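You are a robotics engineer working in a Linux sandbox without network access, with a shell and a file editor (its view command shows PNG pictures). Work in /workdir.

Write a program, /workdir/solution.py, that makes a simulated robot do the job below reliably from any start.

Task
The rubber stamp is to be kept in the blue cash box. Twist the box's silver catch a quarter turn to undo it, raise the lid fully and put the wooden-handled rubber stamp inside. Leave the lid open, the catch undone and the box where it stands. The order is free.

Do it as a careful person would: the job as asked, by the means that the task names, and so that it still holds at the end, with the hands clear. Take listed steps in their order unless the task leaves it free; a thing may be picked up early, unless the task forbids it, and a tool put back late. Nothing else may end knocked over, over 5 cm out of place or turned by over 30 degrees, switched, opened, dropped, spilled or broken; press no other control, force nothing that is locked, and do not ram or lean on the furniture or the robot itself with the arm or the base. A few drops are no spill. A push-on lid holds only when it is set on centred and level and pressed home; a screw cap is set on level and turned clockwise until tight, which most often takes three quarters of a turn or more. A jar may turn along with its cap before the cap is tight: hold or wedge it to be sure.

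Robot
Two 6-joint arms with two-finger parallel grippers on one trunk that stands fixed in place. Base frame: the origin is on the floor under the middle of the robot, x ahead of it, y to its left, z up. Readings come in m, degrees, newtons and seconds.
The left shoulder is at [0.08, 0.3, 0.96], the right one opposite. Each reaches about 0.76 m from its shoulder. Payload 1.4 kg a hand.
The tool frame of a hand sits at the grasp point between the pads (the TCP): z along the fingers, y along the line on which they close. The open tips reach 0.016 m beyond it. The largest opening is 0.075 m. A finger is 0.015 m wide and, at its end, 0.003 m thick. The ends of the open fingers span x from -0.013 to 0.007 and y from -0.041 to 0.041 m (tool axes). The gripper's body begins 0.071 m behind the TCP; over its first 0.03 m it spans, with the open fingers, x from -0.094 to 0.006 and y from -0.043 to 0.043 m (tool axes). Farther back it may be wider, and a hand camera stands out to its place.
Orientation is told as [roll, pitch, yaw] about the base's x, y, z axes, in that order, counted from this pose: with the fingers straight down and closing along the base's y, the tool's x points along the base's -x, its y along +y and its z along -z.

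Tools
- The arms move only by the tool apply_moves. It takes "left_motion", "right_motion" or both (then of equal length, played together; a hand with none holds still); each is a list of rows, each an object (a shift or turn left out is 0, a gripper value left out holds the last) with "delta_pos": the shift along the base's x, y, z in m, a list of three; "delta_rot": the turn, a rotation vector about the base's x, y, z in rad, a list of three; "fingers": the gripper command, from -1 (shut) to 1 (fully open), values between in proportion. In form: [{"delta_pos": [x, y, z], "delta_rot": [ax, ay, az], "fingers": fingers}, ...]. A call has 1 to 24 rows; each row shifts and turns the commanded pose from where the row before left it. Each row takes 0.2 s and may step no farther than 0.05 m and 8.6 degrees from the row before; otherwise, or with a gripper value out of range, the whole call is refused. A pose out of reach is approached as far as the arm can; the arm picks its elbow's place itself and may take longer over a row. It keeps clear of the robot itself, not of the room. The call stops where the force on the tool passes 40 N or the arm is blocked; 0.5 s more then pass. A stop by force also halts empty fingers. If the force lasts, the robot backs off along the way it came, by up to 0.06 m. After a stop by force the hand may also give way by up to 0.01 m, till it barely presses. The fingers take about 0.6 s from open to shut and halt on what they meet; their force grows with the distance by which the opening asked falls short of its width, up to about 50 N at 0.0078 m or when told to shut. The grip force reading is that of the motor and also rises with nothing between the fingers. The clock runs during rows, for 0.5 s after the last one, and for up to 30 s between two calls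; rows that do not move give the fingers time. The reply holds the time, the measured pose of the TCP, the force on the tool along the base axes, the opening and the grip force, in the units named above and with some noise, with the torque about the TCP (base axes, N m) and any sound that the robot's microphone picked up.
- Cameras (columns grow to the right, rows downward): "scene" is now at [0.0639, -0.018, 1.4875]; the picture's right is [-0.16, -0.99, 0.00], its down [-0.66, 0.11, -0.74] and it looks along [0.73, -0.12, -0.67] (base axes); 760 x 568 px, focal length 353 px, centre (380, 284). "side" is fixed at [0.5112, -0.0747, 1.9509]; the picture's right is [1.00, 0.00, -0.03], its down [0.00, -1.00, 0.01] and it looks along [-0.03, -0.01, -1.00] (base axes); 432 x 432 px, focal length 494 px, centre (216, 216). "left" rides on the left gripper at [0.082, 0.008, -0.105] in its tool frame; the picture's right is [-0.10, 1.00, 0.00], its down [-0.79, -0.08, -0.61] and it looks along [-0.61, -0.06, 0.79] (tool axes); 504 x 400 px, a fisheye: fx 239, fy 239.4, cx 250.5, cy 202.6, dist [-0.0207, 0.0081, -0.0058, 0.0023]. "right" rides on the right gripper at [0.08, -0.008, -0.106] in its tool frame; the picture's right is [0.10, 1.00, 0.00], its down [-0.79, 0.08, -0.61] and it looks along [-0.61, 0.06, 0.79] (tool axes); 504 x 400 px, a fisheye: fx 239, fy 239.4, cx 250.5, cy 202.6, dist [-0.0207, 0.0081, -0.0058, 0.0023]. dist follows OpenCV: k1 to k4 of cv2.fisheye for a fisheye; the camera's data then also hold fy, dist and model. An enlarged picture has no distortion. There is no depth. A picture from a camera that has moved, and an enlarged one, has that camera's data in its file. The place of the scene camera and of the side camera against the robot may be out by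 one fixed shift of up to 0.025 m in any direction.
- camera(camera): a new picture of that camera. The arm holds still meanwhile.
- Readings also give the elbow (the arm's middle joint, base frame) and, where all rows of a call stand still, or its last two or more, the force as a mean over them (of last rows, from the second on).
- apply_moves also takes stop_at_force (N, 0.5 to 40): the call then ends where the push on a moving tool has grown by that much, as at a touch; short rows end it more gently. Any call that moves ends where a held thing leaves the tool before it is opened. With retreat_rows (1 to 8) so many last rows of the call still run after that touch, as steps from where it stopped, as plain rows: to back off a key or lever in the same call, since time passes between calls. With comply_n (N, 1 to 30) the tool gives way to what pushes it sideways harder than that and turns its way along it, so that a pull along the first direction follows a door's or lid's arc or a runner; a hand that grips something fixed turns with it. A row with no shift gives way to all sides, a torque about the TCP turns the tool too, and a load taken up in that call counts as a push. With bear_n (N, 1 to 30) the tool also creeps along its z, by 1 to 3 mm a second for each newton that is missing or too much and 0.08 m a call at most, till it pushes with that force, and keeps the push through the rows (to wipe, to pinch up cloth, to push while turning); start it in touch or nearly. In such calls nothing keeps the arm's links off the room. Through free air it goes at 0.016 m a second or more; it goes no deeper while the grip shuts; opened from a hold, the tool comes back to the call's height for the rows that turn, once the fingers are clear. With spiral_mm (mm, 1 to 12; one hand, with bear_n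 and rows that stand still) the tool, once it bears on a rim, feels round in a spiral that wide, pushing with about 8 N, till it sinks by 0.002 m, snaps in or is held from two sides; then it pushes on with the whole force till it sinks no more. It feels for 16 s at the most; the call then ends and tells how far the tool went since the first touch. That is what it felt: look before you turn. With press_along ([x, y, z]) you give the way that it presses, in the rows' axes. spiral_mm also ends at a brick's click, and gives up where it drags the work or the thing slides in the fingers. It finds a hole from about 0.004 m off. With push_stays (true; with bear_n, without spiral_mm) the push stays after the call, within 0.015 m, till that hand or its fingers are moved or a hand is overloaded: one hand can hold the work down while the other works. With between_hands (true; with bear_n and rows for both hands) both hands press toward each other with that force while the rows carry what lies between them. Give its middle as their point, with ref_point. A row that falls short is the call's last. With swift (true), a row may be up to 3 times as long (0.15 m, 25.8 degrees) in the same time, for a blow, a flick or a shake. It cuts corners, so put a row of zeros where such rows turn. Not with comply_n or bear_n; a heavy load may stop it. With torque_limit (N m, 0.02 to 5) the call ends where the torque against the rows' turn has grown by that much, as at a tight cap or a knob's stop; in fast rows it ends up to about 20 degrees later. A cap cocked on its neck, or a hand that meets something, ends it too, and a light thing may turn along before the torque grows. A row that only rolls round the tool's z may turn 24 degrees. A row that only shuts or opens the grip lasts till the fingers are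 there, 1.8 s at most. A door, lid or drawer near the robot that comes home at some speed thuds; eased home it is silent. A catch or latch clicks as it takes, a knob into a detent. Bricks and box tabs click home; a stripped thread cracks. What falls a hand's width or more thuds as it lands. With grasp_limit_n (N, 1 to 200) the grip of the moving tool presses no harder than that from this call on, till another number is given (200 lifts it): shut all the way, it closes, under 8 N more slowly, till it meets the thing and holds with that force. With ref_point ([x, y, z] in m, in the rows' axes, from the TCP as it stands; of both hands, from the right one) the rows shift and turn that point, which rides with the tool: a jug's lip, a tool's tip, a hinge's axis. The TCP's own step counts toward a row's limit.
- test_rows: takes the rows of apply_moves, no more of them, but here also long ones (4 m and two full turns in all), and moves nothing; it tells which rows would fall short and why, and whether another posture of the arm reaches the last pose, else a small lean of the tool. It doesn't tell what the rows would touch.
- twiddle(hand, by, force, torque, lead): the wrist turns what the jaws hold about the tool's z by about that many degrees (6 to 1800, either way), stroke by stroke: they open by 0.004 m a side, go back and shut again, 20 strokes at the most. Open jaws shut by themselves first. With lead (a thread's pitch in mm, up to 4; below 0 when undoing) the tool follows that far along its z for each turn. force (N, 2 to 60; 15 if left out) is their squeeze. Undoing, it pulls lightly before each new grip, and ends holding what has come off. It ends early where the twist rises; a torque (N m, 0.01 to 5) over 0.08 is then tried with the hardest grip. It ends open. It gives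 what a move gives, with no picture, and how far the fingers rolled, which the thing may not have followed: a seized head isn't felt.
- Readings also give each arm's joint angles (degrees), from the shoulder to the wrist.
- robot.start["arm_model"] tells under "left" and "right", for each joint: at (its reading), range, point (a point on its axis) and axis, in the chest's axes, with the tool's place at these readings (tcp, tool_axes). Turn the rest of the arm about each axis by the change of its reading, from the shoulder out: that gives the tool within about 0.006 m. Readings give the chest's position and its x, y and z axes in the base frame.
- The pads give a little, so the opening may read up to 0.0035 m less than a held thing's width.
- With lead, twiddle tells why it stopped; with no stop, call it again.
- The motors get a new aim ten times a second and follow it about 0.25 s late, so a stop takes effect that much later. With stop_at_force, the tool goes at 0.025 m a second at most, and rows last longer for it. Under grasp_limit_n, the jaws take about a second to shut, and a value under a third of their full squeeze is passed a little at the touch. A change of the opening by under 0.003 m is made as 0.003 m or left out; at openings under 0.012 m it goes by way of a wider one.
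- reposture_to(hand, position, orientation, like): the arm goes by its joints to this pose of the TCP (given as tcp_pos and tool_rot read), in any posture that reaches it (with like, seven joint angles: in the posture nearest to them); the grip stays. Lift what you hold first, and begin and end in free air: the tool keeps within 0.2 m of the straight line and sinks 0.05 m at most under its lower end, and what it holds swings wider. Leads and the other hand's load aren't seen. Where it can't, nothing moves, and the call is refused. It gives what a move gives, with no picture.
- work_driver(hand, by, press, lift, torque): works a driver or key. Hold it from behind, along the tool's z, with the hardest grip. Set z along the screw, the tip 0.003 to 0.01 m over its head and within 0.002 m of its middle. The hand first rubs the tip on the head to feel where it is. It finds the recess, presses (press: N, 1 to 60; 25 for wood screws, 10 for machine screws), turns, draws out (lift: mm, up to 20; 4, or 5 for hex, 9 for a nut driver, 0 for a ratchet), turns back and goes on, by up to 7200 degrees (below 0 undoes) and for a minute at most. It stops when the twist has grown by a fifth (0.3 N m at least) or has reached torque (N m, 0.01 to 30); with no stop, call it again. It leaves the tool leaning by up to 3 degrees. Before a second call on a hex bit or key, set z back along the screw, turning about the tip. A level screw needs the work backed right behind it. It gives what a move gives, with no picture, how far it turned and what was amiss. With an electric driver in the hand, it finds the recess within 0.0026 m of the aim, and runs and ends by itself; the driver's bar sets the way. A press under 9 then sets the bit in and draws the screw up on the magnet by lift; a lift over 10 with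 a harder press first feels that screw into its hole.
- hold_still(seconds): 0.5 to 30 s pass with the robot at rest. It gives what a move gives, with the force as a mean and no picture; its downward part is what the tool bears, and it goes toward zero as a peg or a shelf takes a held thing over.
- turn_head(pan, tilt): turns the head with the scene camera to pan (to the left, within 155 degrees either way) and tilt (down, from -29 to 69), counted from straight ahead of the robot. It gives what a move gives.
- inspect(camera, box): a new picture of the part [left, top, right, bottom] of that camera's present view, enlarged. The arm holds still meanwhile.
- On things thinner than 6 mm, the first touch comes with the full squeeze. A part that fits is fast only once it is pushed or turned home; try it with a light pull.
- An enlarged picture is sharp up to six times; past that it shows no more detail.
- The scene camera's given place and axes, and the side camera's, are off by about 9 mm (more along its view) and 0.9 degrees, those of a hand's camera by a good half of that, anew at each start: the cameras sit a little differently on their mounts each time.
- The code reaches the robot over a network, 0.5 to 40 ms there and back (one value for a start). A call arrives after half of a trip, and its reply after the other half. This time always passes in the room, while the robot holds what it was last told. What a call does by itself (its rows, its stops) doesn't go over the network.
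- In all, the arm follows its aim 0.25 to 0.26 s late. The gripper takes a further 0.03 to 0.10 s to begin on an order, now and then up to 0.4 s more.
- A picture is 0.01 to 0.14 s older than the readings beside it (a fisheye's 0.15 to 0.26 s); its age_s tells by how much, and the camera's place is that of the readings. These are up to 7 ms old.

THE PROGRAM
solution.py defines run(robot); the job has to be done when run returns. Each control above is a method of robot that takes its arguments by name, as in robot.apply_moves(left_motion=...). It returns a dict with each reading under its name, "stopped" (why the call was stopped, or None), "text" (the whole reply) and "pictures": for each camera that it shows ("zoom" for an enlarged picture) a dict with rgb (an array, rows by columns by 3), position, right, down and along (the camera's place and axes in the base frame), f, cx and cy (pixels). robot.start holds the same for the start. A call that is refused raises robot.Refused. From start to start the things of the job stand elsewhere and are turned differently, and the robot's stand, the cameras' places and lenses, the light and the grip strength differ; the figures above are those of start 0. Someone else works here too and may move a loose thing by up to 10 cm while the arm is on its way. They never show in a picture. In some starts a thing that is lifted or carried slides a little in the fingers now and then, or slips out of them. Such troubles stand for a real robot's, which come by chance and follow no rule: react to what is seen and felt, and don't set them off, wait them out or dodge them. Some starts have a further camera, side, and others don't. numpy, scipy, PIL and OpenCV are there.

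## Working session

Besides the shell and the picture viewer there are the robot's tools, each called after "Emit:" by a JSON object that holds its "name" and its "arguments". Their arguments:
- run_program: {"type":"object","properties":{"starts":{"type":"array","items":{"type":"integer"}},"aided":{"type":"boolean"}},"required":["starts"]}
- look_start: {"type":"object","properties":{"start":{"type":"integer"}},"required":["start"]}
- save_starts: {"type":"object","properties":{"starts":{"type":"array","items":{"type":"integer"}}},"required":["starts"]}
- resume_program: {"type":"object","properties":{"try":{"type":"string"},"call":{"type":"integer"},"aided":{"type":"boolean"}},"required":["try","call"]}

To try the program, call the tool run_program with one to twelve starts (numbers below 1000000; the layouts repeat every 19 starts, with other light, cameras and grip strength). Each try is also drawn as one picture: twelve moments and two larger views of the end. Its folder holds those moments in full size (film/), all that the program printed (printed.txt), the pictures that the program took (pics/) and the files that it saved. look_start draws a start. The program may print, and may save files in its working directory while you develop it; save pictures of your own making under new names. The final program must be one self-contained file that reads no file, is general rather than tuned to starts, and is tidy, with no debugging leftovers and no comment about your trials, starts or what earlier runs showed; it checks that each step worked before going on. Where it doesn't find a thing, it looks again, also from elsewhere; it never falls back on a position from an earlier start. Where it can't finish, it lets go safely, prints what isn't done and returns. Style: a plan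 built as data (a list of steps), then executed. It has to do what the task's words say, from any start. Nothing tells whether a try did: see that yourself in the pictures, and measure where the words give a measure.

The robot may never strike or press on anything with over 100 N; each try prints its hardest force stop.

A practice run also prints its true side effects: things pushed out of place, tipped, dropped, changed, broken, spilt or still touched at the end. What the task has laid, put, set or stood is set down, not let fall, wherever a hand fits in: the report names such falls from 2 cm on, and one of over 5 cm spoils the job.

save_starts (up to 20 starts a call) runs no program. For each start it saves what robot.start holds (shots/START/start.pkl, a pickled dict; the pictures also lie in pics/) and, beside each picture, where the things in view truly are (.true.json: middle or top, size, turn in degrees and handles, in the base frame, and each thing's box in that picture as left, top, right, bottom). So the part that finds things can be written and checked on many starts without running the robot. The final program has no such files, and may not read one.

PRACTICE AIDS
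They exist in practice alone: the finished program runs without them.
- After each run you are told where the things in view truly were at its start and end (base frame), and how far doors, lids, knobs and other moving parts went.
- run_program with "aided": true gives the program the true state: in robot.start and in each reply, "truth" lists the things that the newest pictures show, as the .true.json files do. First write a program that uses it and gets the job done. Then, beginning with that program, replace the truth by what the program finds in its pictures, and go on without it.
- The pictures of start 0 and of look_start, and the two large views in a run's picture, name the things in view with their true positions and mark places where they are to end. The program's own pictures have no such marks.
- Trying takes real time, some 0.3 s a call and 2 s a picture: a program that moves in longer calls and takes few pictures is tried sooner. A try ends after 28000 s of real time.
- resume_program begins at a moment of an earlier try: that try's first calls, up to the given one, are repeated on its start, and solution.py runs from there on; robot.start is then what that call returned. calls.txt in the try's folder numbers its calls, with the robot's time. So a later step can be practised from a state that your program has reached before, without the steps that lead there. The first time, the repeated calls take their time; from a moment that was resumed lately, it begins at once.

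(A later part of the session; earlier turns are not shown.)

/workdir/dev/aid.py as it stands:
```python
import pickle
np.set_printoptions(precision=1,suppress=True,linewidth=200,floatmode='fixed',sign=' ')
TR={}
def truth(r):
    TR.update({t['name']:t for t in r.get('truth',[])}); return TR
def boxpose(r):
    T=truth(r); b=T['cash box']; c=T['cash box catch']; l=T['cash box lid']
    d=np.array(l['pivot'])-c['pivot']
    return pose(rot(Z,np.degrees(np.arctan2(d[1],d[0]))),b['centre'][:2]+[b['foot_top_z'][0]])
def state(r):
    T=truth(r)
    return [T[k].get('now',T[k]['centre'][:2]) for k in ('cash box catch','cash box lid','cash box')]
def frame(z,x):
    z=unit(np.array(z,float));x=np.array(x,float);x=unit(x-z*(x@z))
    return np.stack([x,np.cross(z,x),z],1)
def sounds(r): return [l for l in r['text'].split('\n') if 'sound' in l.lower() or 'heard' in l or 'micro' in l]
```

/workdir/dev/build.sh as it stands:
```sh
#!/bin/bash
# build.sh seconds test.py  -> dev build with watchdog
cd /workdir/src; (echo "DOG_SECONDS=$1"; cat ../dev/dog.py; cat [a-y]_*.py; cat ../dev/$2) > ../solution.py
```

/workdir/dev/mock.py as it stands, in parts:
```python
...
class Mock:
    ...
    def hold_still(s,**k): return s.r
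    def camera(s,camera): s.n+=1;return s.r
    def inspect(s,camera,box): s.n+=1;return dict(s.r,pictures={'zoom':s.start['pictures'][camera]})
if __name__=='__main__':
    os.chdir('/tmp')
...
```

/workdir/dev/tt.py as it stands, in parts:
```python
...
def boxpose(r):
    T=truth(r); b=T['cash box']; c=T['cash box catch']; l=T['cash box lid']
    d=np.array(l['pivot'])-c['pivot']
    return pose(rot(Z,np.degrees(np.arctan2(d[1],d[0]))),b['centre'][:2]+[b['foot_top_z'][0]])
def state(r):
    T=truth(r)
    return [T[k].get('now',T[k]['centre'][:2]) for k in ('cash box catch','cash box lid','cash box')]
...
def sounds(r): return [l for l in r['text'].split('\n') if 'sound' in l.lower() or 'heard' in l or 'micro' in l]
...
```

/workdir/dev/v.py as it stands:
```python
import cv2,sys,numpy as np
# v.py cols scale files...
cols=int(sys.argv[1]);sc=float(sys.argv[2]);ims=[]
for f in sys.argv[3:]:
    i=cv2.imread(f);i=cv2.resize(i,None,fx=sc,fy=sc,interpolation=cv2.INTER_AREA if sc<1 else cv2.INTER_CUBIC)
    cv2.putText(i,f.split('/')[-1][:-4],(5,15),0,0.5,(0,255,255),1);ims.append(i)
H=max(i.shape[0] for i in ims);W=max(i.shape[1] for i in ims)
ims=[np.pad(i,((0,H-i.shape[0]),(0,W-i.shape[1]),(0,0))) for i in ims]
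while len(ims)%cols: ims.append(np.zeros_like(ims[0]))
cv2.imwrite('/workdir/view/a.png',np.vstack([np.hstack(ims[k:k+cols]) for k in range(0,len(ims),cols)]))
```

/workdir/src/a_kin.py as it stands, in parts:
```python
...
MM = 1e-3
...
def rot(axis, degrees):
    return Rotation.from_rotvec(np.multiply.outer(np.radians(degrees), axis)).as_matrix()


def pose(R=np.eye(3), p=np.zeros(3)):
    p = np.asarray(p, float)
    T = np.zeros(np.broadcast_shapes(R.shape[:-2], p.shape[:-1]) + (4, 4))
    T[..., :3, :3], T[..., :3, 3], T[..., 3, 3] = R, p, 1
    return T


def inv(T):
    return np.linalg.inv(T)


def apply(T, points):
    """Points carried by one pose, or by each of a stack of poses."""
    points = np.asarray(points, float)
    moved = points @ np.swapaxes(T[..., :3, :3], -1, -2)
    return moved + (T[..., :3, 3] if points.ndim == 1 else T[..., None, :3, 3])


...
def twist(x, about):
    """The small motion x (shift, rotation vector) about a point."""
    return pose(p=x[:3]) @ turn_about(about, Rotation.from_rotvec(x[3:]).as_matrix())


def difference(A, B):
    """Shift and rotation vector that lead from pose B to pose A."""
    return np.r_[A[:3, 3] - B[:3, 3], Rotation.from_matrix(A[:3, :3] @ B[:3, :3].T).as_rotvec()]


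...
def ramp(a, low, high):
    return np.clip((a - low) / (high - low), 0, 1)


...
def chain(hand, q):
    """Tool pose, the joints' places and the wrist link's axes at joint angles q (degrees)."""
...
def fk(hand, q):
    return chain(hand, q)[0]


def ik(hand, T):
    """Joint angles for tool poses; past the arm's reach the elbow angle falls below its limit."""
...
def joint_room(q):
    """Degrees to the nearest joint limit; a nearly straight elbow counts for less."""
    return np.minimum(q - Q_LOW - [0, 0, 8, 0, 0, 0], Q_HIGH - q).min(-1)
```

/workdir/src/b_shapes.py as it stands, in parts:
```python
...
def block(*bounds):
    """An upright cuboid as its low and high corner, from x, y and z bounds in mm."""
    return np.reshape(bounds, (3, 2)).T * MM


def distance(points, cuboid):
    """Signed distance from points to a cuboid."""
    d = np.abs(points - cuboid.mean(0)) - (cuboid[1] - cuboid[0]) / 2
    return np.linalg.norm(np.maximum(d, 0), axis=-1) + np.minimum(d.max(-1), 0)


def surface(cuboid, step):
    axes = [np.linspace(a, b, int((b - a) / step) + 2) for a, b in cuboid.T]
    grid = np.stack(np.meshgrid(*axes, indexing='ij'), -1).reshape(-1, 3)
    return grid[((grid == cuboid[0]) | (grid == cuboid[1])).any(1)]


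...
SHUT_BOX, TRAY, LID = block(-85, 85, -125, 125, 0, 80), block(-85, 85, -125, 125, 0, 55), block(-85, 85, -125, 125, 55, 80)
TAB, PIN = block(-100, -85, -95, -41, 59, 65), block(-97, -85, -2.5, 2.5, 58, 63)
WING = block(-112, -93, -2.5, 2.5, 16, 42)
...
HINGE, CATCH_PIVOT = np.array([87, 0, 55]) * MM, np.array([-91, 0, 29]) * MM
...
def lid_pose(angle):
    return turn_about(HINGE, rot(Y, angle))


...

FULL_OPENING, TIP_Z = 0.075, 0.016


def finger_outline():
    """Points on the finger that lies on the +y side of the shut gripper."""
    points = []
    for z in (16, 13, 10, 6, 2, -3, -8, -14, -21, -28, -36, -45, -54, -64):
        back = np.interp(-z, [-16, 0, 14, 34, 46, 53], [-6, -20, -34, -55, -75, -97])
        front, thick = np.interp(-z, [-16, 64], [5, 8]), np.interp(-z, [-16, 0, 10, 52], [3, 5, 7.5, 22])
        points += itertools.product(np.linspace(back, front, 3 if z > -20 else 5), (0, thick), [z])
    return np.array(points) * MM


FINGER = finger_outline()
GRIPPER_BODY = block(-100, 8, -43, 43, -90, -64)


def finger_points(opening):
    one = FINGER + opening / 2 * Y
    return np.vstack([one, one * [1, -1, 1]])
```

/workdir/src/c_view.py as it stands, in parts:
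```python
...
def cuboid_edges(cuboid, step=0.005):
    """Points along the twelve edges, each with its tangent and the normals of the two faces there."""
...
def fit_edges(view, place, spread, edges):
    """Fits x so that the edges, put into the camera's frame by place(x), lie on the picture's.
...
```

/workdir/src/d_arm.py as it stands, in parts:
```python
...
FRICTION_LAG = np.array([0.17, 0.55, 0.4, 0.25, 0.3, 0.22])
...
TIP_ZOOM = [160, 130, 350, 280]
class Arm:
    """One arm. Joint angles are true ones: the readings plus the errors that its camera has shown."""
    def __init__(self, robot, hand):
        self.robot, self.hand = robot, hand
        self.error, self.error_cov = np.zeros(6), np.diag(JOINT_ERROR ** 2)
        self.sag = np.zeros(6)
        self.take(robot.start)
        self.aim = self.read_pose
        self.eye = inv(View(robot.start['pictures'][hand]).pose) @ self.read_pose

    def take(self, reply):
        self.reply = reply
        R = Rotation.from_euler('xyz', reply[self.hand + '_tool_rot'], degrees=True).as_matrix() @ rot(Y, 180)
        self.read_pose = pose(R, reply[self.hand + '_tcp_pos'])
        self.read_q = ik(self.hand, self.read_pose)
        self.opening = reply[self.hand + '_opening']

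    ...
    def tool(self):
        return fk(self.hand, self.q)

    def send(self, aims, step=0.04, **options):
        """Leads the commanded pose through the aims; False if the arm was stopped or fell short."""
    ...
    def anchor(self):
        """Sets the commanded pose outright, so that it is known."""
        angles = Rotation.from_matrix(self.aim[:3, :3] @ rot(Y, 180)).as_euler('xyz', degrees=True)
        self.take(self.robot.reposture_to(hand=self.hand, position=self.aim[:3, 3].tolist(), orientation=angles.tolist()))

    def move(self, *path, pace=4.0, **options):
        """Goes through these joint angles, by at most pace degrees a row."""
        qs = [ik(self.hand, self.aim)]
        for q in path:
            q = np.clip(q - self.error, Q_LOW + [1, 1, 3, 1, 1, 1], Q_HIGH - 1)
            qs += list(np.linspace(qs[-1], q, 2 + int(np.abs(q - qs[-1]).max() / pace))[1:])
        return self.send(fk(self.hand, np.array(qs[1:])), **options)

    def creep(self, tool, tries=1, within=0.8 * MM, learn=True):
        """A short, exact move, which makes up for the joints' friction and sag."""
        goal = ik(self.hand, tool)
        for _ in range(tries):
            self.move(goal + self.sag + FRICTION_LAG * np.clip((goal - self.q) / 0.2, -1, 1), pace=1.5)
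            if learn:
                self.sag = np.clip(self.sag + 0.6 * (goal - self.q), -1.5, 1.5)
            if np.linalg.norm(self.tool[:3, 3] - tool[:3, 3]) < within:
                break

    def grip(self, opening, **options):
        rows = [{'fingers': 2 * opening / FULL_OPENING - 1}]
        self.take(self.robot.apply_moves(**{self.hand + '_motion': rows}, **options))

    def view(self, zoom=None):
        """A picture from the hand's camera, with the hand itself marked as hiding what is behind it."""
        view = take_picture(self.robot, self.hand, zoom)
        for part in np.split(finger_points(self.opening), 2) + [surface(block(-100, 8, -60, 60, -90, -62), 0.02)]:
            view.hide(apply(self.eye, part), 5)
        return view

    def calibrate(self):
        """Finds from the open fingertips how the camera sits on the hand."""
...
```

View /workdir/view/a.png

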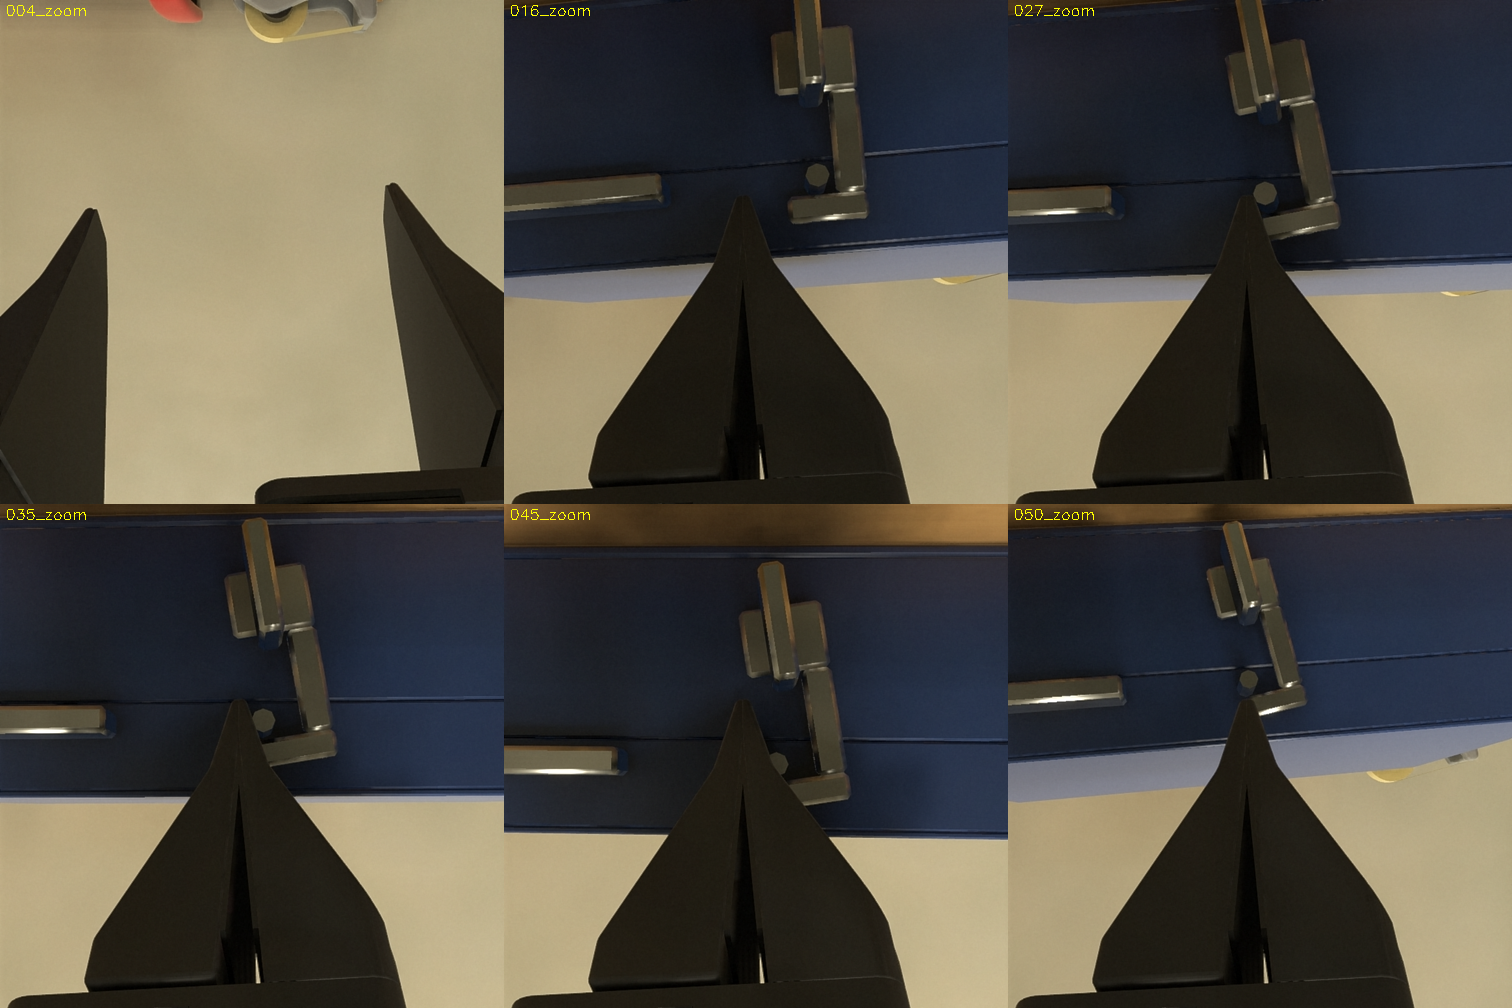

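```bash
cd /workdir/src; python3 - <<'E'
s=open('b_shapes.py').read()
i=s.index('FULL_OPENING, TIP_Z')
s=s[:i]+'''FULL_OPENING, TIP_Z = 0.075, 0.016


def finger_outline():
    """Points on the finger that lies on the +y side of the shut gripper, closer together towards its tip."""
    points = []
    for z in (16, 14, 12, 9, 6, 2, -3, -8, -14, -21, -28, -36, -45, -54, -64):
        back = np.interp(-z, [-16, 0, 14, 34, 46, 53], [-7, -20, -34, -55, -75, -97])
        front, thick = np.interp(-z, [-16, 64], [6, 8]), np.interp(-z, [-16, 0, 10, 52], [3, 5, 7.5, 22])
        points += itertools.product(np.linspace(back, front, 6 if z > -5 else 8), (0, thick), [z])
    return np.array(points) * MM


FINGER = finger_outline()
GRIPPER_BODY = surface(block(-100, 8, -43, 43, -90, -64), 0.018)
HAND_BALLS = np.array([(84, 0, -109, 24), (50, 0, -107, 11), (25, 0, -107, 11), (-85, 0, -98, 18),
                       (-44, 0, -105, 33), (-44, 0, -135, 33), (-44, 0, -166, 36)]) * MM


def finger_points(opening):
    one = FINGER + opening / 2 * Y
    return np.vstack([one, one * [1, -1, 1]])


def arm_balls(hand, q, opening, load=None):
    """Centres and radii of balls that fill the arm, the hand and what it holds (points in the tool's frame)."""
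    tool, (_, elbow, wrist, knuckle), axes = chain(hand, q)
    points = np.vstack([finger_points(opening), GRIPPER_BODY] + ([] if load is None else [load]))
    links = [elbow + t * (wrist - elbow) for t in np.linspace(0, 1, 7)]
    links += [(wrist + knuckle) / 2, knuckle + 0.03 * axes[..., 2], knuckle + 0.065 * axes[..., 2]]
    centres = np.concatenate([apply(tool, np.vstack([points, HAND_BALLS[:, :3]])), np.stack(links, -2)], -2)
    return centres, np.r_[np.zeros(len(points)), HAND_BALLS[:, 3], 0.06, 0.06, np.full(8, 0.042)]


SIDEBOARD, BACK_ROW = block(465, 1100, -1000, 1000, 0, 900), block(890, 1100, -1000, 1000, 0, 1200)
SIDE_WALL, FLAT_THINGS = block(-500, 1100, -1000, -700, 0, 2000), block(680, 840, 130, 370, 0, 917)
ROOM = [(pose(), cuboid) for cuboid in (SIDEBOARD, BACK_ROW, SIDE_WALL, FLAT_THINGS)]


def clearance(hand, q, opening, obstacles, load=None):
    """The least distance between the arm at joint angles q and the obstacles, each a pose and a cuboid."""
    centres, radii = arm_balls(hand, q, opening, load)
    centres, least = centres.astype(np.float32), np.inf
    for frame, cuboid in obstacles:
        local = apply(inv(frame).astype(np.float32), centres)
        least = np.minimum(least, (distance(local, cuboid.astype(np.float32)) - radii).min(-1))
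    return least

'''
s=s.replace('''    d = np.abs(points - cuboid.mean(0)) - (cuboid[1] - cuboid[0]) / 2
    return np.linalg.norm(np.maximum(d, 0), axis=-1) + np.minimum(d.max(-1), 0)
''','''    x, y, z = (np.abs(points[..., k] - middle) - half
               for k, (middle, half) in enumerate(zip(cuboid.mean(0), np.ptp(cuboid, axis=0) / 2)))
    outside = np.sqrt(np.maximum(x, 0) ** 2 + np.maximum(y, 0) ** 2 + np.maximum(z, 0) ** 2)
    return outside + np.minimum(np.maximum(np.maximum(x, y), z), 0)
''')
open('b_shapes.py','w').write(s)
s=open('d_arm.py').read()
s=s.replace("        self.sag = np.zeros(6)\n","        self.lag = np.array([-FRICTION_LAG, FRICTION_LAG])\n")
i=s.index('    def creep(');j=s.index('    def grip(')
s=s[:i]+'''    def creep(self, tool, tries=1, within=0.8 * MM, gain=0.7):
        """A short, exact move. It learns how far each joint trails its command, going down and going up."""
        goal = ik(self.hand, tool)
        for _ in range(tries):
            up = ramp(goal - self.q, -0.12, 0.12)
            share = np.array([1 - up, up])
            self.move(goal + (share * self.lag).sum(0), pace=1.5)
            self.lag = np.clip(self.lag + gain * share * (goal - self.q), -2, 2)
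            self.lag[0], self.lag[1] = np.minimum(self.lag[0], self.lag.mean(0)), np.maximum(self.lag[1], self.lag.mean(0))
            if np.linalg.norm(self.tool[:3, 3] - tool[:3, 3]) < within:
                break

'''+s[j:]
open('d_arm.py','w').write(s)
E
cat > /workdir/dev/pc.py <<'E'

TURNS = Rotation.random(12000, random_state=0).as_matrix()
def wing_path(R, tip, depth, angles):
    """tool poses (box frame); R (n,3,3)"""
    near = FINGER[FINGER[:, 2] > 0.005]
    P = (np.vstack([near, near * [1, -1, 1]]) if tip == 0 else (near + FULL_OPENING / 2 * Y) * [1, tip, 1]) @ np.swapaxes(R, 1, 2)
    x = depth - (R @ [0, tip * (FULL_OPENING / 2 + 1.5 * MM), TIP_Z])[:, 0]
    inside = np.abs(P[..., 0] + x[:, None] - WING[:, 0].mean()) < 8.5 * MM
    out = []
    for a in angles:
        n, w = rot(-X, a) @ Y, rot(-X, a) @ Z
        lead = np.where(inside, P @ n, -1).max(1)
        low = np.where(inside & (P @ n > lead[:, None] - 4 * MM), P @ w, 1).min(1)
        p = CATCH_PIVOT * [0, 1, 1] + x[:, None] * X + (-2.5 * MM - lead)[:, None] * n + (7 * MM - low)[:, None] * w
        out.append(pose(R, p))
    return np.stack(out, 1)
def box_parts(B, lid=0):
    return [(B, TRAY)] + [(B @ lid_pose(lid), c) for c in (LID, TAB, PIN)]
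def plan_catch(B, errors=None, hands=('left', 'right'), tips=(0, -1, 1)):
    found = []
    obs = ROOM + box_parts(B) + [(B, block(-92.5, -85, -8, 43, 16, 72))]
    for hand, tip, depth in itertools.product(hands, tips, (-0.102, -0.107)):
        side = np.array([0, tip * 0.039, TIP_Z])
        q = ik(hand, B @ pose(TURNS, np.array([depth, 0, 0.038]) - TURNS @ side))
        R = TURNS[(joint_room(q) > 0) & (TURNS[:, 2, 2] < -0.1)]
        if not len(R): continue
        q = ik(hand, B @ wing_path(R, tip, depth, [0, 45, 90]))
        room = joint_room(q).min(1); op = FULL_OPENING * abs(tip)
        gap = clearance(hand, q[:, 2], op, obs[:1] + [(B, SHUT_BOX)])
        keep = (room > 0) & (gap > 0)
        if not keep.any(): continue
        R, q, room = R[keep], q[keep], room[keep]
        gap = clearance(hand, q, op, obs).min(1)
        score = np.minimum(np.minimum(room, 25) / 2.5, gap / MM) + 0.02 * np.minimum(room, 30) + 0.05 * gap / MM - 1.5 * abs(tip)
        i = score.argmax()
        found.append((score[i], hand, tip, depth, R[i], room[i], gap[i] / MM, len(R)))
    return sorted(found, key=lambda f: -f[0])
E
cd /workdir/dev; cat > lib.py <<'E'
import glob,json,pickle,sys
for f in sorted(glob.glob('/workdir/src/[a-y]_*.py')): exec(open(f).read())
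np.set_printoptions(precision=2,suppress=True,linewidth=200)
def layout(s):
    T={}
    for f in glob.glob(f'/workdir/shots/{s}/pics/*.true.json'):
        for t in json.load(open(f))['things']: T[t['name']]=t
    b=T['cash box']; c=T['cash box catch']; l=T['cash box lid']; st=T['rubber stamp']
    d=np.array(l['pivot'])-c['pivot']
    return pose(rot(Z,np.degrees(np.arctan2(d[1],d[0]))),b['centre'][:2]+[0.9]), pose(rot(Z,st['yaw']),st['centre'][:2]+[0.9])
def yaw_of(B): return np.degrees(np.arctan2(B[1,0],B[0,0]))
E
cat > p1.py <<'E'
from lib import *
import time
exec(open('pc.py').read())
for s in range(19):
    B,_=layout(s);t=time.time();F=plan_catch(B)
    print(s,'%.0f'%yaw_of(B),'%.1fs'%(time.time()-t),*[('%.1f %s tip%d d%.0f room%.0f gap%.1f n%d'%(f[0],f[1],f[2],f[3]*1e3,f[5],f[6],f[7]),f[4][:,2],f[4][:,0]) for f in F[:1]])
E
OMP_NUM_THREADS=1 timeout 550 python3 p1.py
```

```text
Traceback (most recent call last):
  File "/workdir/dev/p1.py", line 5, in <module>
    B,_=layout(s);t=time.time();F=plan_catch(B)
                                  ~~~~~~~~~~^^^
  File "<string>", line 33, in plan_catch
  File "<string>", line 82, in clearance
  File "<string>", line 67, in arm_balls
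  File "<string>", line 73, in chain
  File "<string>", line 20, in rot
  File "scipy/spatial/transform/_rotation.pyx", line 1280, in scipy.spatial.transform._rotation.Rotation.from_rotvec
ValueError: Expected `rot_vec` to have shape (3,) or (N, 3), got (357, 3, 3)
```

```bash
cd /workdir/src; python3 - <<'E'
s=open('a_kin.py').read()
s=s.replace("""    return Rotation.from_rotvec(np.multiply.outer(np.radians(degrees), axis)).as_matrix()
""","""    K, angle = np.cross(np.eye(3), axis), np.radians(degrees)[..., None, None]
    return np.eye(3) + np.sin(angle) * K + (1 - np.cos(angle)) * (K @ K)
""")
open('a_kin.py','w').write(s)
E
cd ../dev; python3 -c "
from lib import *
print(rot(Z,30),rot(Y,[10,20]).shape, Rotation.from_rotvec(Z*np.pi/6).as_matrix())"; OMP_NUM_THREADS=1 timeout 550 python3 p1.py
```

```text
[[ 0.87 -0.5   0.  ]
 [ 0.5   0.87  0.  ]
 [ 0.    0.    1.  ]] (2, 3, 3) [[ 0.87 -0.5   0.  ]
 [ 0.5   0.87  0.  ]
 [ 0.    0.    1.  ]]
0 40 3.9s ('11.3 right tip0 d-107 room32 gap13.7 n995', array([ 0.98, -0.08, -0.19]), array([-0.03,  0.85, -0.52]))
1 -117 0.3s ('-2.1 left tip1 d-107 room17 gap-0.9 n5', array([-0.08,  0.89, -0.45]), array([0.97, 0.18, 0.18]))
2 174 0.3s
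3 -46 1.9s ('11.3 left tip0 d-107 room49 gap13.3 n615', array([ 0.96,  0.15, -0.24]), array([-0.05, -0.73, -0.68]))
4 -130 0.1s
5 -8 4.5s ('11.3 left tip0 d-107 room33 gap14.0 n962', array([ 0.99,  0.1 , -0.14]), array([-0.01, -0.8 , -0.6 ]))
6 8 3.6s ('11.3 left tip0 d-107 room31 gap14.0 n948', array([ 0.99,  0.1 , -0.14]), array([-0.01, -0.8 , -0.6 ]))
7 21 2.9s ('11.3 right tip0 d-107 room32 gap13.7 n996', array([ 0.98, -0.08, -0.19]), array([-0.03,  0.85, -0.52]))
8 -89 1.0s ('11.2 left tip0 d-107 room32 gap12.5 n343', array([ 0.88,  0.21, -0.43]), array([ 0.1 , -0.96, -0.27]))
9 -161 0.3s
10 -107 0.2s ('8.3 left tip1 d-107 room28 gap8.8 n28', array([ 0.33,  0.88, -0.35]), array([ 0.94, -0.33,  0.08]))
11 -174 0.3s
12 -167 0.2s
13 -97 0.3s ('11.0 left tip0 d-107 room26 gap10.2 n92', array([ 0.53,  0.7 , -0.48]), array([ 0.33, -0.69, -0.65]))
14 165 0.3s
15 -93 0.3s ('10.9 left tip0 d-107 room27 gap9.9 n86', array([ 0.49,  0.72, -0.48]), array([ 0.2 , -0.64, -0.74]))
16 -103 0.2s ('6.1 left tip1 d-107 room17 gap8.6 n23', array([ 0.25,  0.88, -0.41]), array([ 0.96, -0.27,  0.01]))
17 -6 3.5s ('11.3 left tip0 d-107 room32 gap13.7 n1059', array([ 0.98, -0.08, -0.19]), array([-0.03,  0.85, -0.52]))
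18 175 0.2s
```

```bash
cd /workdir/dev; cat > p2.py <<'E'
from lib import *
import time
exec(open('pc.py').read())
def best_catch(B,hands=('left','right'),tips=(0,-1,1),angles=(0,45,90)):
    rng=np.random.default_rng(0);out=[]
    obs=[ROOM[0],(B,SHUT_BOX),(B,TAB),(B,PIN),(B,block(-92.5,-85,-8,43,16,72))]
    for hand,tip in itertools.product(hands,tips):
        depth=-0.107;op=FULL_OPENING*abs(tip)
        def score(R):
            q=ik(hand,B@wing_path(R,tip,depth,angles));room=joint_room(q).min(1)+4
            gap=clearance(hand,q,op,obs).min(1)/MM
            return np.minimum(room/1.5,gap),room,gap
        side=np.array([0,tip*0.039,TIP_Z])
        room=joint_room(ik(hand,B@pose(TURNS,np.array([depth,0,0.038])-TURNS@side)))
        R=TURNS[(room>-25)&(TURNS[:,2,2]<0.05)&(TURNS[:,0,2]>-0.5)]
        if not len(R): continue
        R=R[rng.permutation(len(R))[:150]]
        for sd in (0.15,0.08,0.04,0.02,0):
            s,room,gap=score(R);o=np.argsort(-s)[:5]
            if sd==0 or s[o[0]]<-15-200*sd: break
            R=np.concatenate([R[o],Rotation.from_rotvec(rng.normal(size=(50,3))*sd).as_matrix()@np.repeat(R[o],10,0)])
        out.append((s[o[0]],hand,tip,R[o[0]],room[o[0]],gap[o[0]]))
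    return max(out,key=lambda f:f[0]) if out else (-99,'-',0,np.eye(3),0,0)
if __name__=='__main__':
  for s in (1,4,9,11,12,2,14,18):
    B,_=layout(s);t=time.time();f=best_catch(B)
    T={t['name']:t for f_ in glob.glob(f'/workdir/shots/{s}/pics/*.true.json') for t in json.load(open(f_))['things']}
    print(s,B[:2,3],'%.0f'%yaw_of(B),'%.1fs'%(time.time()-t),'%.1f %s tip%d room%.0f gap%.1f'%(f[0],f[1],f[2],f[4],f[5]),f[3][:,2],f[3][:,0],'pad',T['ink pad']['centre'],T['ink pad']['yaw'],'card',T['stock card']['centre'],'door',T['side cupboard door']['pivot'])
    for dx in (0,-0.02,-0.04):
        print('   dx',dx,*['%d:%.0f%s'%(a,*(lambda f:(f[0],f[1][0]))(best_catch(pose(p=[dx,0,0])@B@pose(rot(Z,a))))) for a in ((-40,-25,-15,0,15,25,40) if abs(yaw_of(B))>150 else (0,10,20,30))],flush=True)
E
OMP_NUM_THREADS=1 timeout 570 python3 p2.py
```

```text
1 [0.69 0.13] -117 0.3s 8.4 left tip1 room18 gap8.4 [ 0.17  0.96 -0.24] [ 0.98 -0.13  0.17] pad [0.76, 0.35, 0.908] 0.0 card [0.57, 0.44, 0.9] door [0.506, -0.052, 0.484]
   dx 0 0:8l 10:10l 20:11l 30:13l
   dx -0.02 0:9l 10:10l 20:11l 30:13lTraceback (most recent call last):
  File "/workdir/dev/p2.py", line 30, in <module>
    print('   dx',dx,*['%d:%.0f%s'%(a,*(lambda f:(f[0],f[1][0]))(best_catch(pose(p=[dx,0,0])@B@pose(rot(Z,a))))) for a in ((-40,-25,-15,0,15,25,40) if abs(yaw_of(B))>150 else (0,10,20,30))],flush=True)
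                                                                 ~~~~~~~~~~^^^^^^^^^^^^^^^^^^^^^^^^^^^^^^^^^^^
  File "/workdir/dev/p2.py", line 21, in best_catch
    R=np.concatenate([R[o],Rotation.from_rotvec(rng.normal(size=(50,3))*sd).as_matrix()@np.repeat(R[o],10,0)])
                           ~~~~~~~~~~~~~~~~~~~~~~~~~~~~~~~~~~~~~~~~~~~~~~~~~~~~~~~~~~~~^~~~~~~~~~~~~~~~~~~~~
ValueError: operands could not be broadcast together with remapped shapes [original->remapped]: (50,3,3)->(50,newaxis,newaxis) (40,3,3)->(40,newaxis,newaxis)  and requested shape (3,3)
```

```bash
cd /workdir/dev; sed -i 's/np.repeat(R\[o\],10,0)/R[np.resize(o,50)]/' p2.py; OMP_NUM_THREADS=1 timeout 570 python3 p2.py
```

```text
1 [0.69 0.13] -117 0.3s 8.4 left tip1 room13 gap8.4 [ 0.17  0.95 -0.26] [ 0.97 -0.11  0.23] pad [0.76, 0.35, 0.908] 0.0 card [0.57, 0.44, 0.9] door [0.506, -0.052, 0.484]
   dx 0 0:8l 10:10l 20:11l 30:12l
   dx -0.02 0:9l 10:11l 20:11l 30:12l
   dx -0.04 0:9l 10:10l 20:12l 30:13l
4 [0.71 0.1 ] -130 0.2s -2.1 left tip1 room12 gap-2.1 [-0.15  0.98 -0.14] [0.97 0.17 0.2 ] pad [0.76, 0.35, 0.908] 0.0 card [0.57, 0.44, 0.9] door [0.506, -0.052, 0.484]
   dx 0 0:-2l 10:6l 20:10l 30:11l
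   dx -0.02 0:1l 10:7l 20:10l 30:11l
   dx -0.04 0:6l 10:9l 20:10l 30:12l
9 [ 0.59 -0.07] -161 0.4s -6.7 left tip1 room-10 gap-5.6 [-0.17  0.98 -0.09] [0.97 0.19 0.17] pad [0.76, 0.25, 0.908] 0.0 card [0.57, 0.34, 0.9] door [0.506, -0.153, 0.484]
   dx 0 -40:1r -25:-9r -15:-7r 0:-7l 15:5l 25:9l 40:11l
   dx -0.02 -40:-2r -25:-8r -15:-8r 0:-2l 15:7l 25:9l 40:11l
   dx -0.04 -40:7r -25:-5r -15:-7r 0:-1l 15:8l 25:9l 40:12l
11 [0.55 0.1 ] -174 0.4s -2.6 left tip1 room1 gap-2.6 [-0.15  0.98 -0.12] [0.96 0.17 0.23] pad [0.76, 0.3, 0.908] 0.0 card [0.57, 0.39, 0.9] door [0.506, -0.103, 0.484]
   dx 0 -40:9r -25:1r -15:-6l 0:-3l 15:1l 25:9l 40:9l
   dx -0.02 -40:9r -25:5r -15:-3r 0:-5l 15:6l 25:9l 40:10l
   dx -0.04 -40:9r -25:8r -15:0r 0:-3l 15:8l 25:9l 40:9l
12 [0.59 0.09] -167 0.4s -7.5 left tip1 room-7 gap-7.5 [-0.19  0.98 -0.09] [0.97 0.2  0.11] pad [0.71, 0.4, 0.908] 0.0 card [0.52, 0.49, 0.9] door [0.456, -0.002, 0.484]
   dx 0 -40:-2r -25:-7l -15:-7l 0:-7l 15:1l 25:8l 40:9l
   dx -0.02 -40:3r -25:-6l -15:-7l 0:-2l 15:2l 25:9l 40:10l
   dx -0.04 -40:6r -25:-6r -15:-6l 0:-5l 15:7l 25:9l 40:9l
2 [0.59 0.06] 174 0.4s -6.9 left tip0 room-10 gap-5.6 [-0.43  0.53 -0.73] [-0.81 -0.59  0.05] pad [0.76, 0.25, 0.908] 0.0 card [0.57, 0.34, 0.9] door [0.506, -0.153, 0.484]
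   dx 0 -40:9r -25:4r -15:-4r 0:-7l 15:-7l 25:-2l 40:7l
   dx -0.02 -40:9r -25:8r -15:-1r 0:-7l 15:-5l 25:-0l 40:8l
   dx -0.04 -40:10r -25:9r -15:4r 0:-7l 15:-2l 25:2l 40:8l
14 [0.56 0.09] 165 0.4s -3.9 right tip-1 room-6 gap-3.9 [-0.16 -0.99 -0.07] [ 0.96 -0.17  0.24] pad [0.76, 0.25, 0.908] 0.0 card [0.57, 0.34, 0.9] door [0.506, -0.153, 0.484]
   dx 0 -40:11r -25:9r -15:8r 0:-4r 15:-7l 25:-3l 40:4l
   dx -0.02 -40:11r -25:9r -15:8r 0:-0r 15:-5l 25:-0l 40:8l
   dx -0.04 -40:11r -25:9r -15:9r 0:3r 15:-2l 25:2l 40:8lTraceback (most recent call last):
  File "/workdir/dev/p2.py", line 28, in <module>
    print(s,B[:2,3],'%.0f'%yaw_of(B),'%.1fs'%(time.time()-t),'%.1f %s tip%d room%.0f gap%.1f'%(f[0],f[1],f[2],f[4],f[5]),f[3][:,2],f[3][:,0],'pad',T['ink pad']['centre'],T['ink pad']['yaw'],'card',T['stock card']['centre'],'door',T['side cupboard door']['pivot'])
                                                                                                                                                                                                                                      ~^^^^^^^^^^^^^^^^^^^^^^
KeyError: 'side cupboard door'
```

```bash
cd /workdir/dev; python3 - <<'E'
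from lib import *
for s in range(19):
    T={t['name']:t for f_ in glob.glob(f'/workdir/shots/{s}/pics/*.true.json') for t in json.load(open(f_))['things']}
    d=pickle.load(open(f'../shots/{s}/start.pkl','rb'))
    print(s,np.round(np.array(T['stock card']['centre'][:2])-[.57,.34],2),np.round(d['left_tcp_pos'],2),'side' in d['pictures'],d['head pan, tilt'],end=' | ')
E
cat > t7.py <<'E'
READY=np.array([0,0,85,35,0,0.])
EDG=cuboid_edges(SHUT_BOX)
def look(a,B,learn=True):
    v=a.view(); M0=a.eye@inv(a.tool)@B; sp=np.r_[[0.012]*3,[0.07]*3]
    place=lambda x:twist(x,a.eye[:3,3])@M0
    x,cov,fr=fit_edges(v,place,sp,EDG); M=place(x)
    Tt=B@inv(M)@a.eye
    if learn and fr>0.75:
        J=np.stack([difference(fk(a.hand,a.q+0.01*e),a.tool)/0.01 for e in np.eye(6)],1)
        N=np.diag(np.r_[[0.002]*3,[0.009]*3]**2); P=a.error_cov+np.eye(6)*0.3**2
        K=P@J.T@inv(J@P@J.T+N); a.error=a.error+K@difference(Tt,a.tool); a.error_cov=P-K@J@P
    print('look %.2f'%fr,'sd',np.sqrt(np.diag(cov))[:3]*1e3,'res',difference(Tt,a.tool)[:3]*1e3,'err',a.error,'tip in box',apply(inv(B)@Tt,TIP_Z*Z)*1e3)
    return pose(p=a.tool[:3,3]-Tt[:3,3])@B
def run(robot):
    B0=boxpose(robot.start); a=Arm(robot,'left'); a.send([pose(p=[0,0,0.11])@a.aim]); a.move(READY); a.anchor()
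    print('cal',a.calibrate()); a.grip(0)
    R=frame([0.6,0.1,-0.7],[-1,0,0]); B=B0
    def log(tag):
        print(tag,apply(inv(B)@a.tool,TIP_Z*Z)*1e3,'lag',ik('left',a.aim)-a.read_q,a.reply['left_force'],state(a.reply),sounds(a.reply) or '')
    def goT(T,**k): a.creep(B@T,**k); log(apply(T,TIP_Z*Z)*1e3)
    def at(p): return pose(R,np.array(p)*MM-R[:,2]*TIP_Z)
    def go(p,**k): goT(at(p),**k)
    path=wing_path(R[None],0,-0.104,np.arange(0,111,10))[0]
    a.move(ik('left',B@at([-140,-18,110]))); B=look(a,B0)
    a.move(ik('left',B@pose(p=[-0.003,-0.015,0.015])@path[0]),pace=2); log('m')
    goT(pose(p=[0,-0.010,0])@path[0],tries=3); B=look(a,B0)
    goT(pose(p=[0,-0.006,0])@path[0],tries=3); goT(pose(p=[0,-0.003,0])@path[0],tries=2); a.view(TIP_ZOOM)
    for i,T in enumerate(path):
        goT(T)
        if i==5:a.view(TIP_ZOOM)
    for k in (3,6,9): goT(pose(p=[0,0,-k*MM])@path[9])
    a.view(TIP_ZOOM); a.lag=np.array([-FRICTION_LAG,FRICTION_LAG])
    go([-110,10,55]);go([-130,0,80]); B=look(a,boxpose(a.reply)); a.view(TIP_ZOOM)
    if state(a.reply)[0]<30: return
    R=frame([0.85,-0.45,-0.25],[-0.4,-1,0])
    a.move(ik('left',B@at([-125,-68,52]))); log('pre'); B=look(a,boxpose(a.reply))
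    go([-110,-68,50],tries=2); go([-92,-68,50],tries=2); a.view()
    p0=np.array([-92,-68,55])*MM
    for t in (0,2,4,6,8,11,14,17,20,25,30,28,26,24,30,40,50,60,57,54,60,65,70,75,80,85,90,95,100,105):
        go(apply(lid_pose(t),p0)/MM,gain=0.3)
    a.take(robot.hold_still(seconds=2)); log('hold')
    a.move(READY); robot.camera(camera='scene'); a.view()
E
cat aid.py pc.py t7.py > tt.py; ./build.sh 400 tt.py; OMP_NUM_THREADS=1 timeout 100 python3 mock.py 6 | tail -3
```

```text
0 [0. 0.] [0.39 0.3  0.89] True [-9.3, 42.3] | 1 [0.  0.1] [0.4  0.3  0.89] True [-6.9, 41.8] | 2 [0. 0.] [0.4  0.3  0.89] True [-2.9, 51.0] | 3 [ 0.  -0.1] [0.39 0.3  0.89] True [3.5, 37.1] | 4 [0.  0.1] [0.39 0.3  0.89] True [14.5, 45.7] | 5 [0. 0.] [0.4  0.3  0.89] True [-21.2, 37.3] | 6 [0. 0.] [0.4  0.3  0.89] True [-6.3, 38.6] | 7 [0. 0.] [0.39 0.3  0.89] True [0.0, 38.7] | 8 [0. 0.] [0.4  0.3  0.89] True [-7.3, 52.8] | 9 [0. 0.] [0.4  0.3  0.89] True [-23.3, 45.7] | 10 [0.05 0.05] [0.4 0.3 0.9] True [1.9, 34.0] | 11 [0.   0.05] [0.4  0.3  0.89] True [10.3, 45.0] | 12 [-0.05  0.15] [0.31 0.3  0.88] True [-5.8, 41.9] | 13 [0.   0.05] [0.4  0.3  0.88] True [16.3, 39.8] | 14 [0. 0.] [0.39 0.3  0.89] True [-11.7, 50.6] | 15 [0. 0.] [0.39 0.3  0.89] True [6.2, 42.2] | 16 [0.  0.1] [0.39 0.3  0.89] True [0.0, 42.5] | 17 [0.   0.05] [0.4  0.3  0.89] True [10.0, 44.3] | 18 [ 0.   -0.05] [0.4  0.3  0.89] True [-25.7, 40.7] | [-130.0    0.0   80.0] [-130.0   -0.2   81.9] lag [-0.0 -0.0  0.0 -0.0  0.0  0.0] [-0.3, 0.1, 0.6] [0.0, -0.0, [0.591, 0.09]] 
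look 0.16 sd [ 10.5   4.3   6.7] res [-5.9 -7.9 11.1] err [ 0.0  0.0  0.0  0.0  0.0  0.0] tip in box [-135.1   -8.5   90.2]
mock ok 6 35 calls
```

Emit:
{"name": "run_program", "arguments": {"starts": [6], "aided": true}}

```text
start 6: the program ran to its end; ended at 32 s after 39 calls; force stops 0; side effects: none; picture: runs/012_start6/film.png
truly, at the start (base frame, m): cash box catch middle [0.495, 0.079, 0.937], turned to 0.0 degrees (shut 0.0, open 90.0); cash box lid middle [0.587, 0.087, 0.976], turned to -0.0 degrees (shut 0.0, open 105.0); rubber stamp middle [0.584, -0.161, 0.939], turned 138.0 degrees; cash box middle [0.591, 0.09, 0.927], turned 8.0 degrees; stock card middle [0.57, 0.34, 0.9], turned -90.0 degrees; top side drawer unit drawer middle [0.712, 0.15, 0.773], slid to 0.0 (shut 0.0, open 0.475); ink pad middle [0.76, 0.25, 0.908], turned 0.0 degrees; coin middle [0.78, -0.24, 0.901], turned 60.0 degrees; coin middle [0.78, -0.2, 0.901], turned 30.0 degrees; coin middle [0.78, -0.16, 0.901], turned 0.0 degrees; microfibre cloth middle [0.701, -0.579, 0.903], its own corners [[0.531, -0.745, 0.903], [0.855, -0.747, 0.904], [0.863, -0.424, 0.903], [0.54, -0.422, 0.905]], 100% lying open; second side drawer unit drawer middle [0.712, 0.15, 0.619], slid to 0.0 (shut 0.0, open 0.475); side cupboard door middle [0.515, -0.452, 0.485], turned to 0.0 degrees (shut 0.0, open 108.0)
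truly, at the end (base frame, m): cash box catch middle [0.496, 0.089, 0.935], turned to 24.1 degrees (shut 0.0, open 90.0); cash box lid middle [0.589, 0.092, 0.976], turned to -0.0 degrees (shut 0.0, open 105.0); rubber stamp middle [0.584, -0.161, 0.939], turned 138.0 degrees; cash box middle [0.593, 0.095, 0.927], turned 6.0 degrees; stock card middle [0.57, 0.34, 0.9], turned -90.0 degrees; top side drawer unit drawer middle [0.712, 0.15, 0.773], slid to 0.0 (shut 0.0, open 0.475); ink pad middle [0.76, 0.25, 0.908], turned 0.0 degrees; coin middle [0.78, -0.24, 0.901], turned 60.0 degrees; coin middle [0.78, -0.2, 0.901], turned 30.0 degrees; coin middle [0.78, -0.16, 0.901], turned 0.0 degrees; microfibre cloth middle [0.701, -0.579, 0.903], its own corners [[0.531, -0.745, 0.903], [0.855, -0.747, 0.904], [0.863, -0.424, 0.903], [0.54, -0.422, 0.905]], 100% lying open; side cupboard door middle [0.515, -0.452, 0.485], turned to 0.0 degrees (shut 0.0, open 108.0)
truly, parts that move: cash box catch turns from 0 (shut) to 90 (open) degrees: 0 at the start, 0 to 24.1 on the way, 24.1 at the end; cash box lid turns from 0 (shut) to 105 (open) degrees: -0 at the start, -0 to -0 on the way, -0 at the end; top side drawer unit drawer slides from 0 (shut) to 475 (open) mm: 0 at the start, 0 to 0 on the way, 0 at the end; second side drawer unit drawer slides from 0 (shut) to 475 (open) mm: 0 at the start, 0 to 0 on the way, 0 at the end; side cupboard door turns from 0 (shut) to 108 (open) degrees: 0 at the start, 0 to 0 on the way, 0 at the end
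 0.2 -0.1  0.2  0.3] [4.8, -5.0, 1.3] [0.0, -0.0, [0.591, 0.09]] 
[-104.0   -9.1   39.8] [-104.6   -8.5   39.6] lag [ 0.0 -0.9  0.4 -0.6  0.0  0.2] [-0.4, 0.1, -0.2] [0.0, -0.0, [0.591, 0.09]] 
[-104.0   -6.1   39.8] [-103.3   -6.9   39.8] lag [ 0.3 -1.3  1.0 -0.9 -0.3  0.4] [3.4, -3.6, 0.5] [0.0, -0.0, [0.591, 0.09]] 
[-104.0   -4.6   40.7] [-103.3   -4.4   41.8] lag [ 0.2 -1.1  0.8 -0.7 -0.2  0.1] [1.3, -2.0, 0.4] [0.3, -0.0, [0.591, 0.09]] 
[-104.0   -3.0   41.2] [-103.7   -4.2   41.6] lag [ 0.2 -0.6  0.0  0.6  0.1  0.1] [-2.0, 3.5, -3.2] [0.3, -0.0, [0.591, 0.09]] 
[-104.0   -1.3   41.3] [-103.7   -3.8   41.4] lag [ 0.4  0.7 -0.3  0.9  0.2  0.3] [-0.7, -1.3, 0.7] [0.3, -0.0, [0.591, 0.09]] 
[-104.0    0.5   41.1] [-103.6   -3.6   42.0] lag [ 0.6 -0.9  0.5  1.1  0.3  0.4] [4.8, -4.9, -0.3] [0.4, -0.0, [0.591, 0.09]] 
[-104.0    4.1   42.1] [-103.7   -1.7   43.2] lag [ 0.6 -0.7  0.3  1.7  1.1  0.5] [5.9, -8.7, 1.3] [8.1, -0.0, [0.591, 0.09]] 
[-104.0    6.1   40.9] [-104.3   -1.1   42.4] lag [ 0.9 -0.5  0.1  2.6  1.6  0.8] [-0.7, -1.2, -2.3] [9.7, -0.0, [0.591, 0.09]] 
[-104.0    7.7   39.2] [-104.2   -0.7   41.7] lag [ 1.2  0.2  0.6  2.6  2.2  1.0] [-3.4, -2.7, -0.1] [10.6, -0.0, [0.591, 0.09]] 
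[-104.0    9.0   37.2] [-104.2   -0.1   41.7] lag [ 1.6 -0.4  1.1  1.6  3.0  1.0] [2.8, -7.5, 1.0] [11.9, -0.0, [0.591, 0.09]] 
[-104.0   10.1   35.8] [-104.2    1.9   38.8] lag [ 1.9  0.5  0.9  2.9  2.9  0.9] [1.7, -7.7, 3.2] [19.6, -0.0, [0.591, 0.091]] 
[-104.0   11.0   34.3] [-103.1    4.8   35.9] lag [ 1.8  1.1  0.7  3.3  3.1  1.0] [-6.9, 0.2, -0.8] [23.4, -0.0, [0.593, 0.093]] 
[-104.0   11.6   32.6] [-102.5    5.6   35.7] lag [ 1.8  1.1  1.0  2.8  2.9  1.4] [-2.3, -2.3, 1.5] [23.5, -0.0, [0.593, 0.094]] 
[-104.0   10.1   32.8] [-102.7    4.6   36.3] lag [ 0.4  1.1  0.3  2.5  2.4  0.7] [-5.4, 4.9, -0.7] [23.6, -0.0, [0.593, 0.094]] 
[-104.0   10.1   29.8] [-99.7   4.9  33.2] lag [ 1.9  1.2  1.1  1.8  2.2  0.3] [-1.4, -5.2, 4.4] [23.3, -0.0, [0.593, 0.094]] 
[-104.0   10.1   26.8] [-99.5   4.2  31.4] lag [ 1.2  1.4  1.2  3.6  2.3  0.8] [-2.5, -0.5, 2.6] [22.5, -0.0, [0.593, 0.094]] 
[-110.0   10.0   55.0] [-109.5    8.1   53.9] lag [-0.1 -0.9 -0.2  0.3  0.4  0.0] [1.9, -0.9, -1.0] [24.1, -0.0, [0.593, 0.095]] 
[-130.0    0.0   80.0] [-131.5    1.4   78.4] lag [-0.1 -0.5 -0.9  0.5  0.4 -0.2] [-0.5, 1.0, -3.8] [24.1, -0.0, [0.593, 0.095]] 
look 0.96 sd [ 1.4  0.5  0.5] res [ 0.2  0.3 -0.5] err [ 0.9 -0.6  1.3  0.2 -1.7 -5.9] tip in box [-133.7   -6.3   78.1]
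```

```bash
cd /workdir/runs/012_start6; head -8 printed.txt | cut -c1-170; python3 ../../dev/v.py 4 0.8 $(ls pics/*zoom.png | tail -4)
```

```text
cal True
look 0.99 sd [ 1.4  0.4  0.6] res [-0.6  1.0 -0.7] err [ 0.9 -0.8  1.0  0.5 -1.5 -5.8] tip in box [-142.9  -14.9  109.7]
m [-109.2  -22.9   62.3] lag [ 0.2  0.8  0.3 -0.5  0.2  0.3] [-1.4, -0.5, 1.7] [0.0, -0.0, [0.591, 0.09]] 
[-104.0  -16.1   39.8] [-104.0  -17.3   41.6] lag [ 0.0 -0.5  0.6 -0.3  0.3  0.3] [3.1, -3.4, 1.1] [0.0, -0.0, [0.591, 0.09]] 
look 1.00 sd [ 1.0  0.3  0.5] res [ 0.1 -0.5 -0.9] err [ 0.8 -0.6  1.1  0.4 -1.6 -6.0] tip in box [-104.2  -20.1   39.2]
[-104.0  -12.1   39.8] [-103.9  -12.2   39.3] lag [ 0.1 -0.9  0.2 -0.1  0.2  0.3] [4.8, -5.0, 1.3] [0.0, -0.0, [0.591, 0.09]] 
[-104.0   -9.1   39.8] [-104.6   -8.5   39.6] lag [ 0.0 -0.9  0.4 -0.6  0.0  0.2] [-0.4, 0.1, -0.2] [0.0, -0.0, [0.591, 0.09]] 
[-104.0   -6.1   39.8] [-103.3   -6.9   39.8] lag [ 0.3 -1.3  1.0 -0.9 -0.3  0.4] [3.4, -3.6, 0.5] [0.0, -0.0, [0.591, 0.09]] 
```

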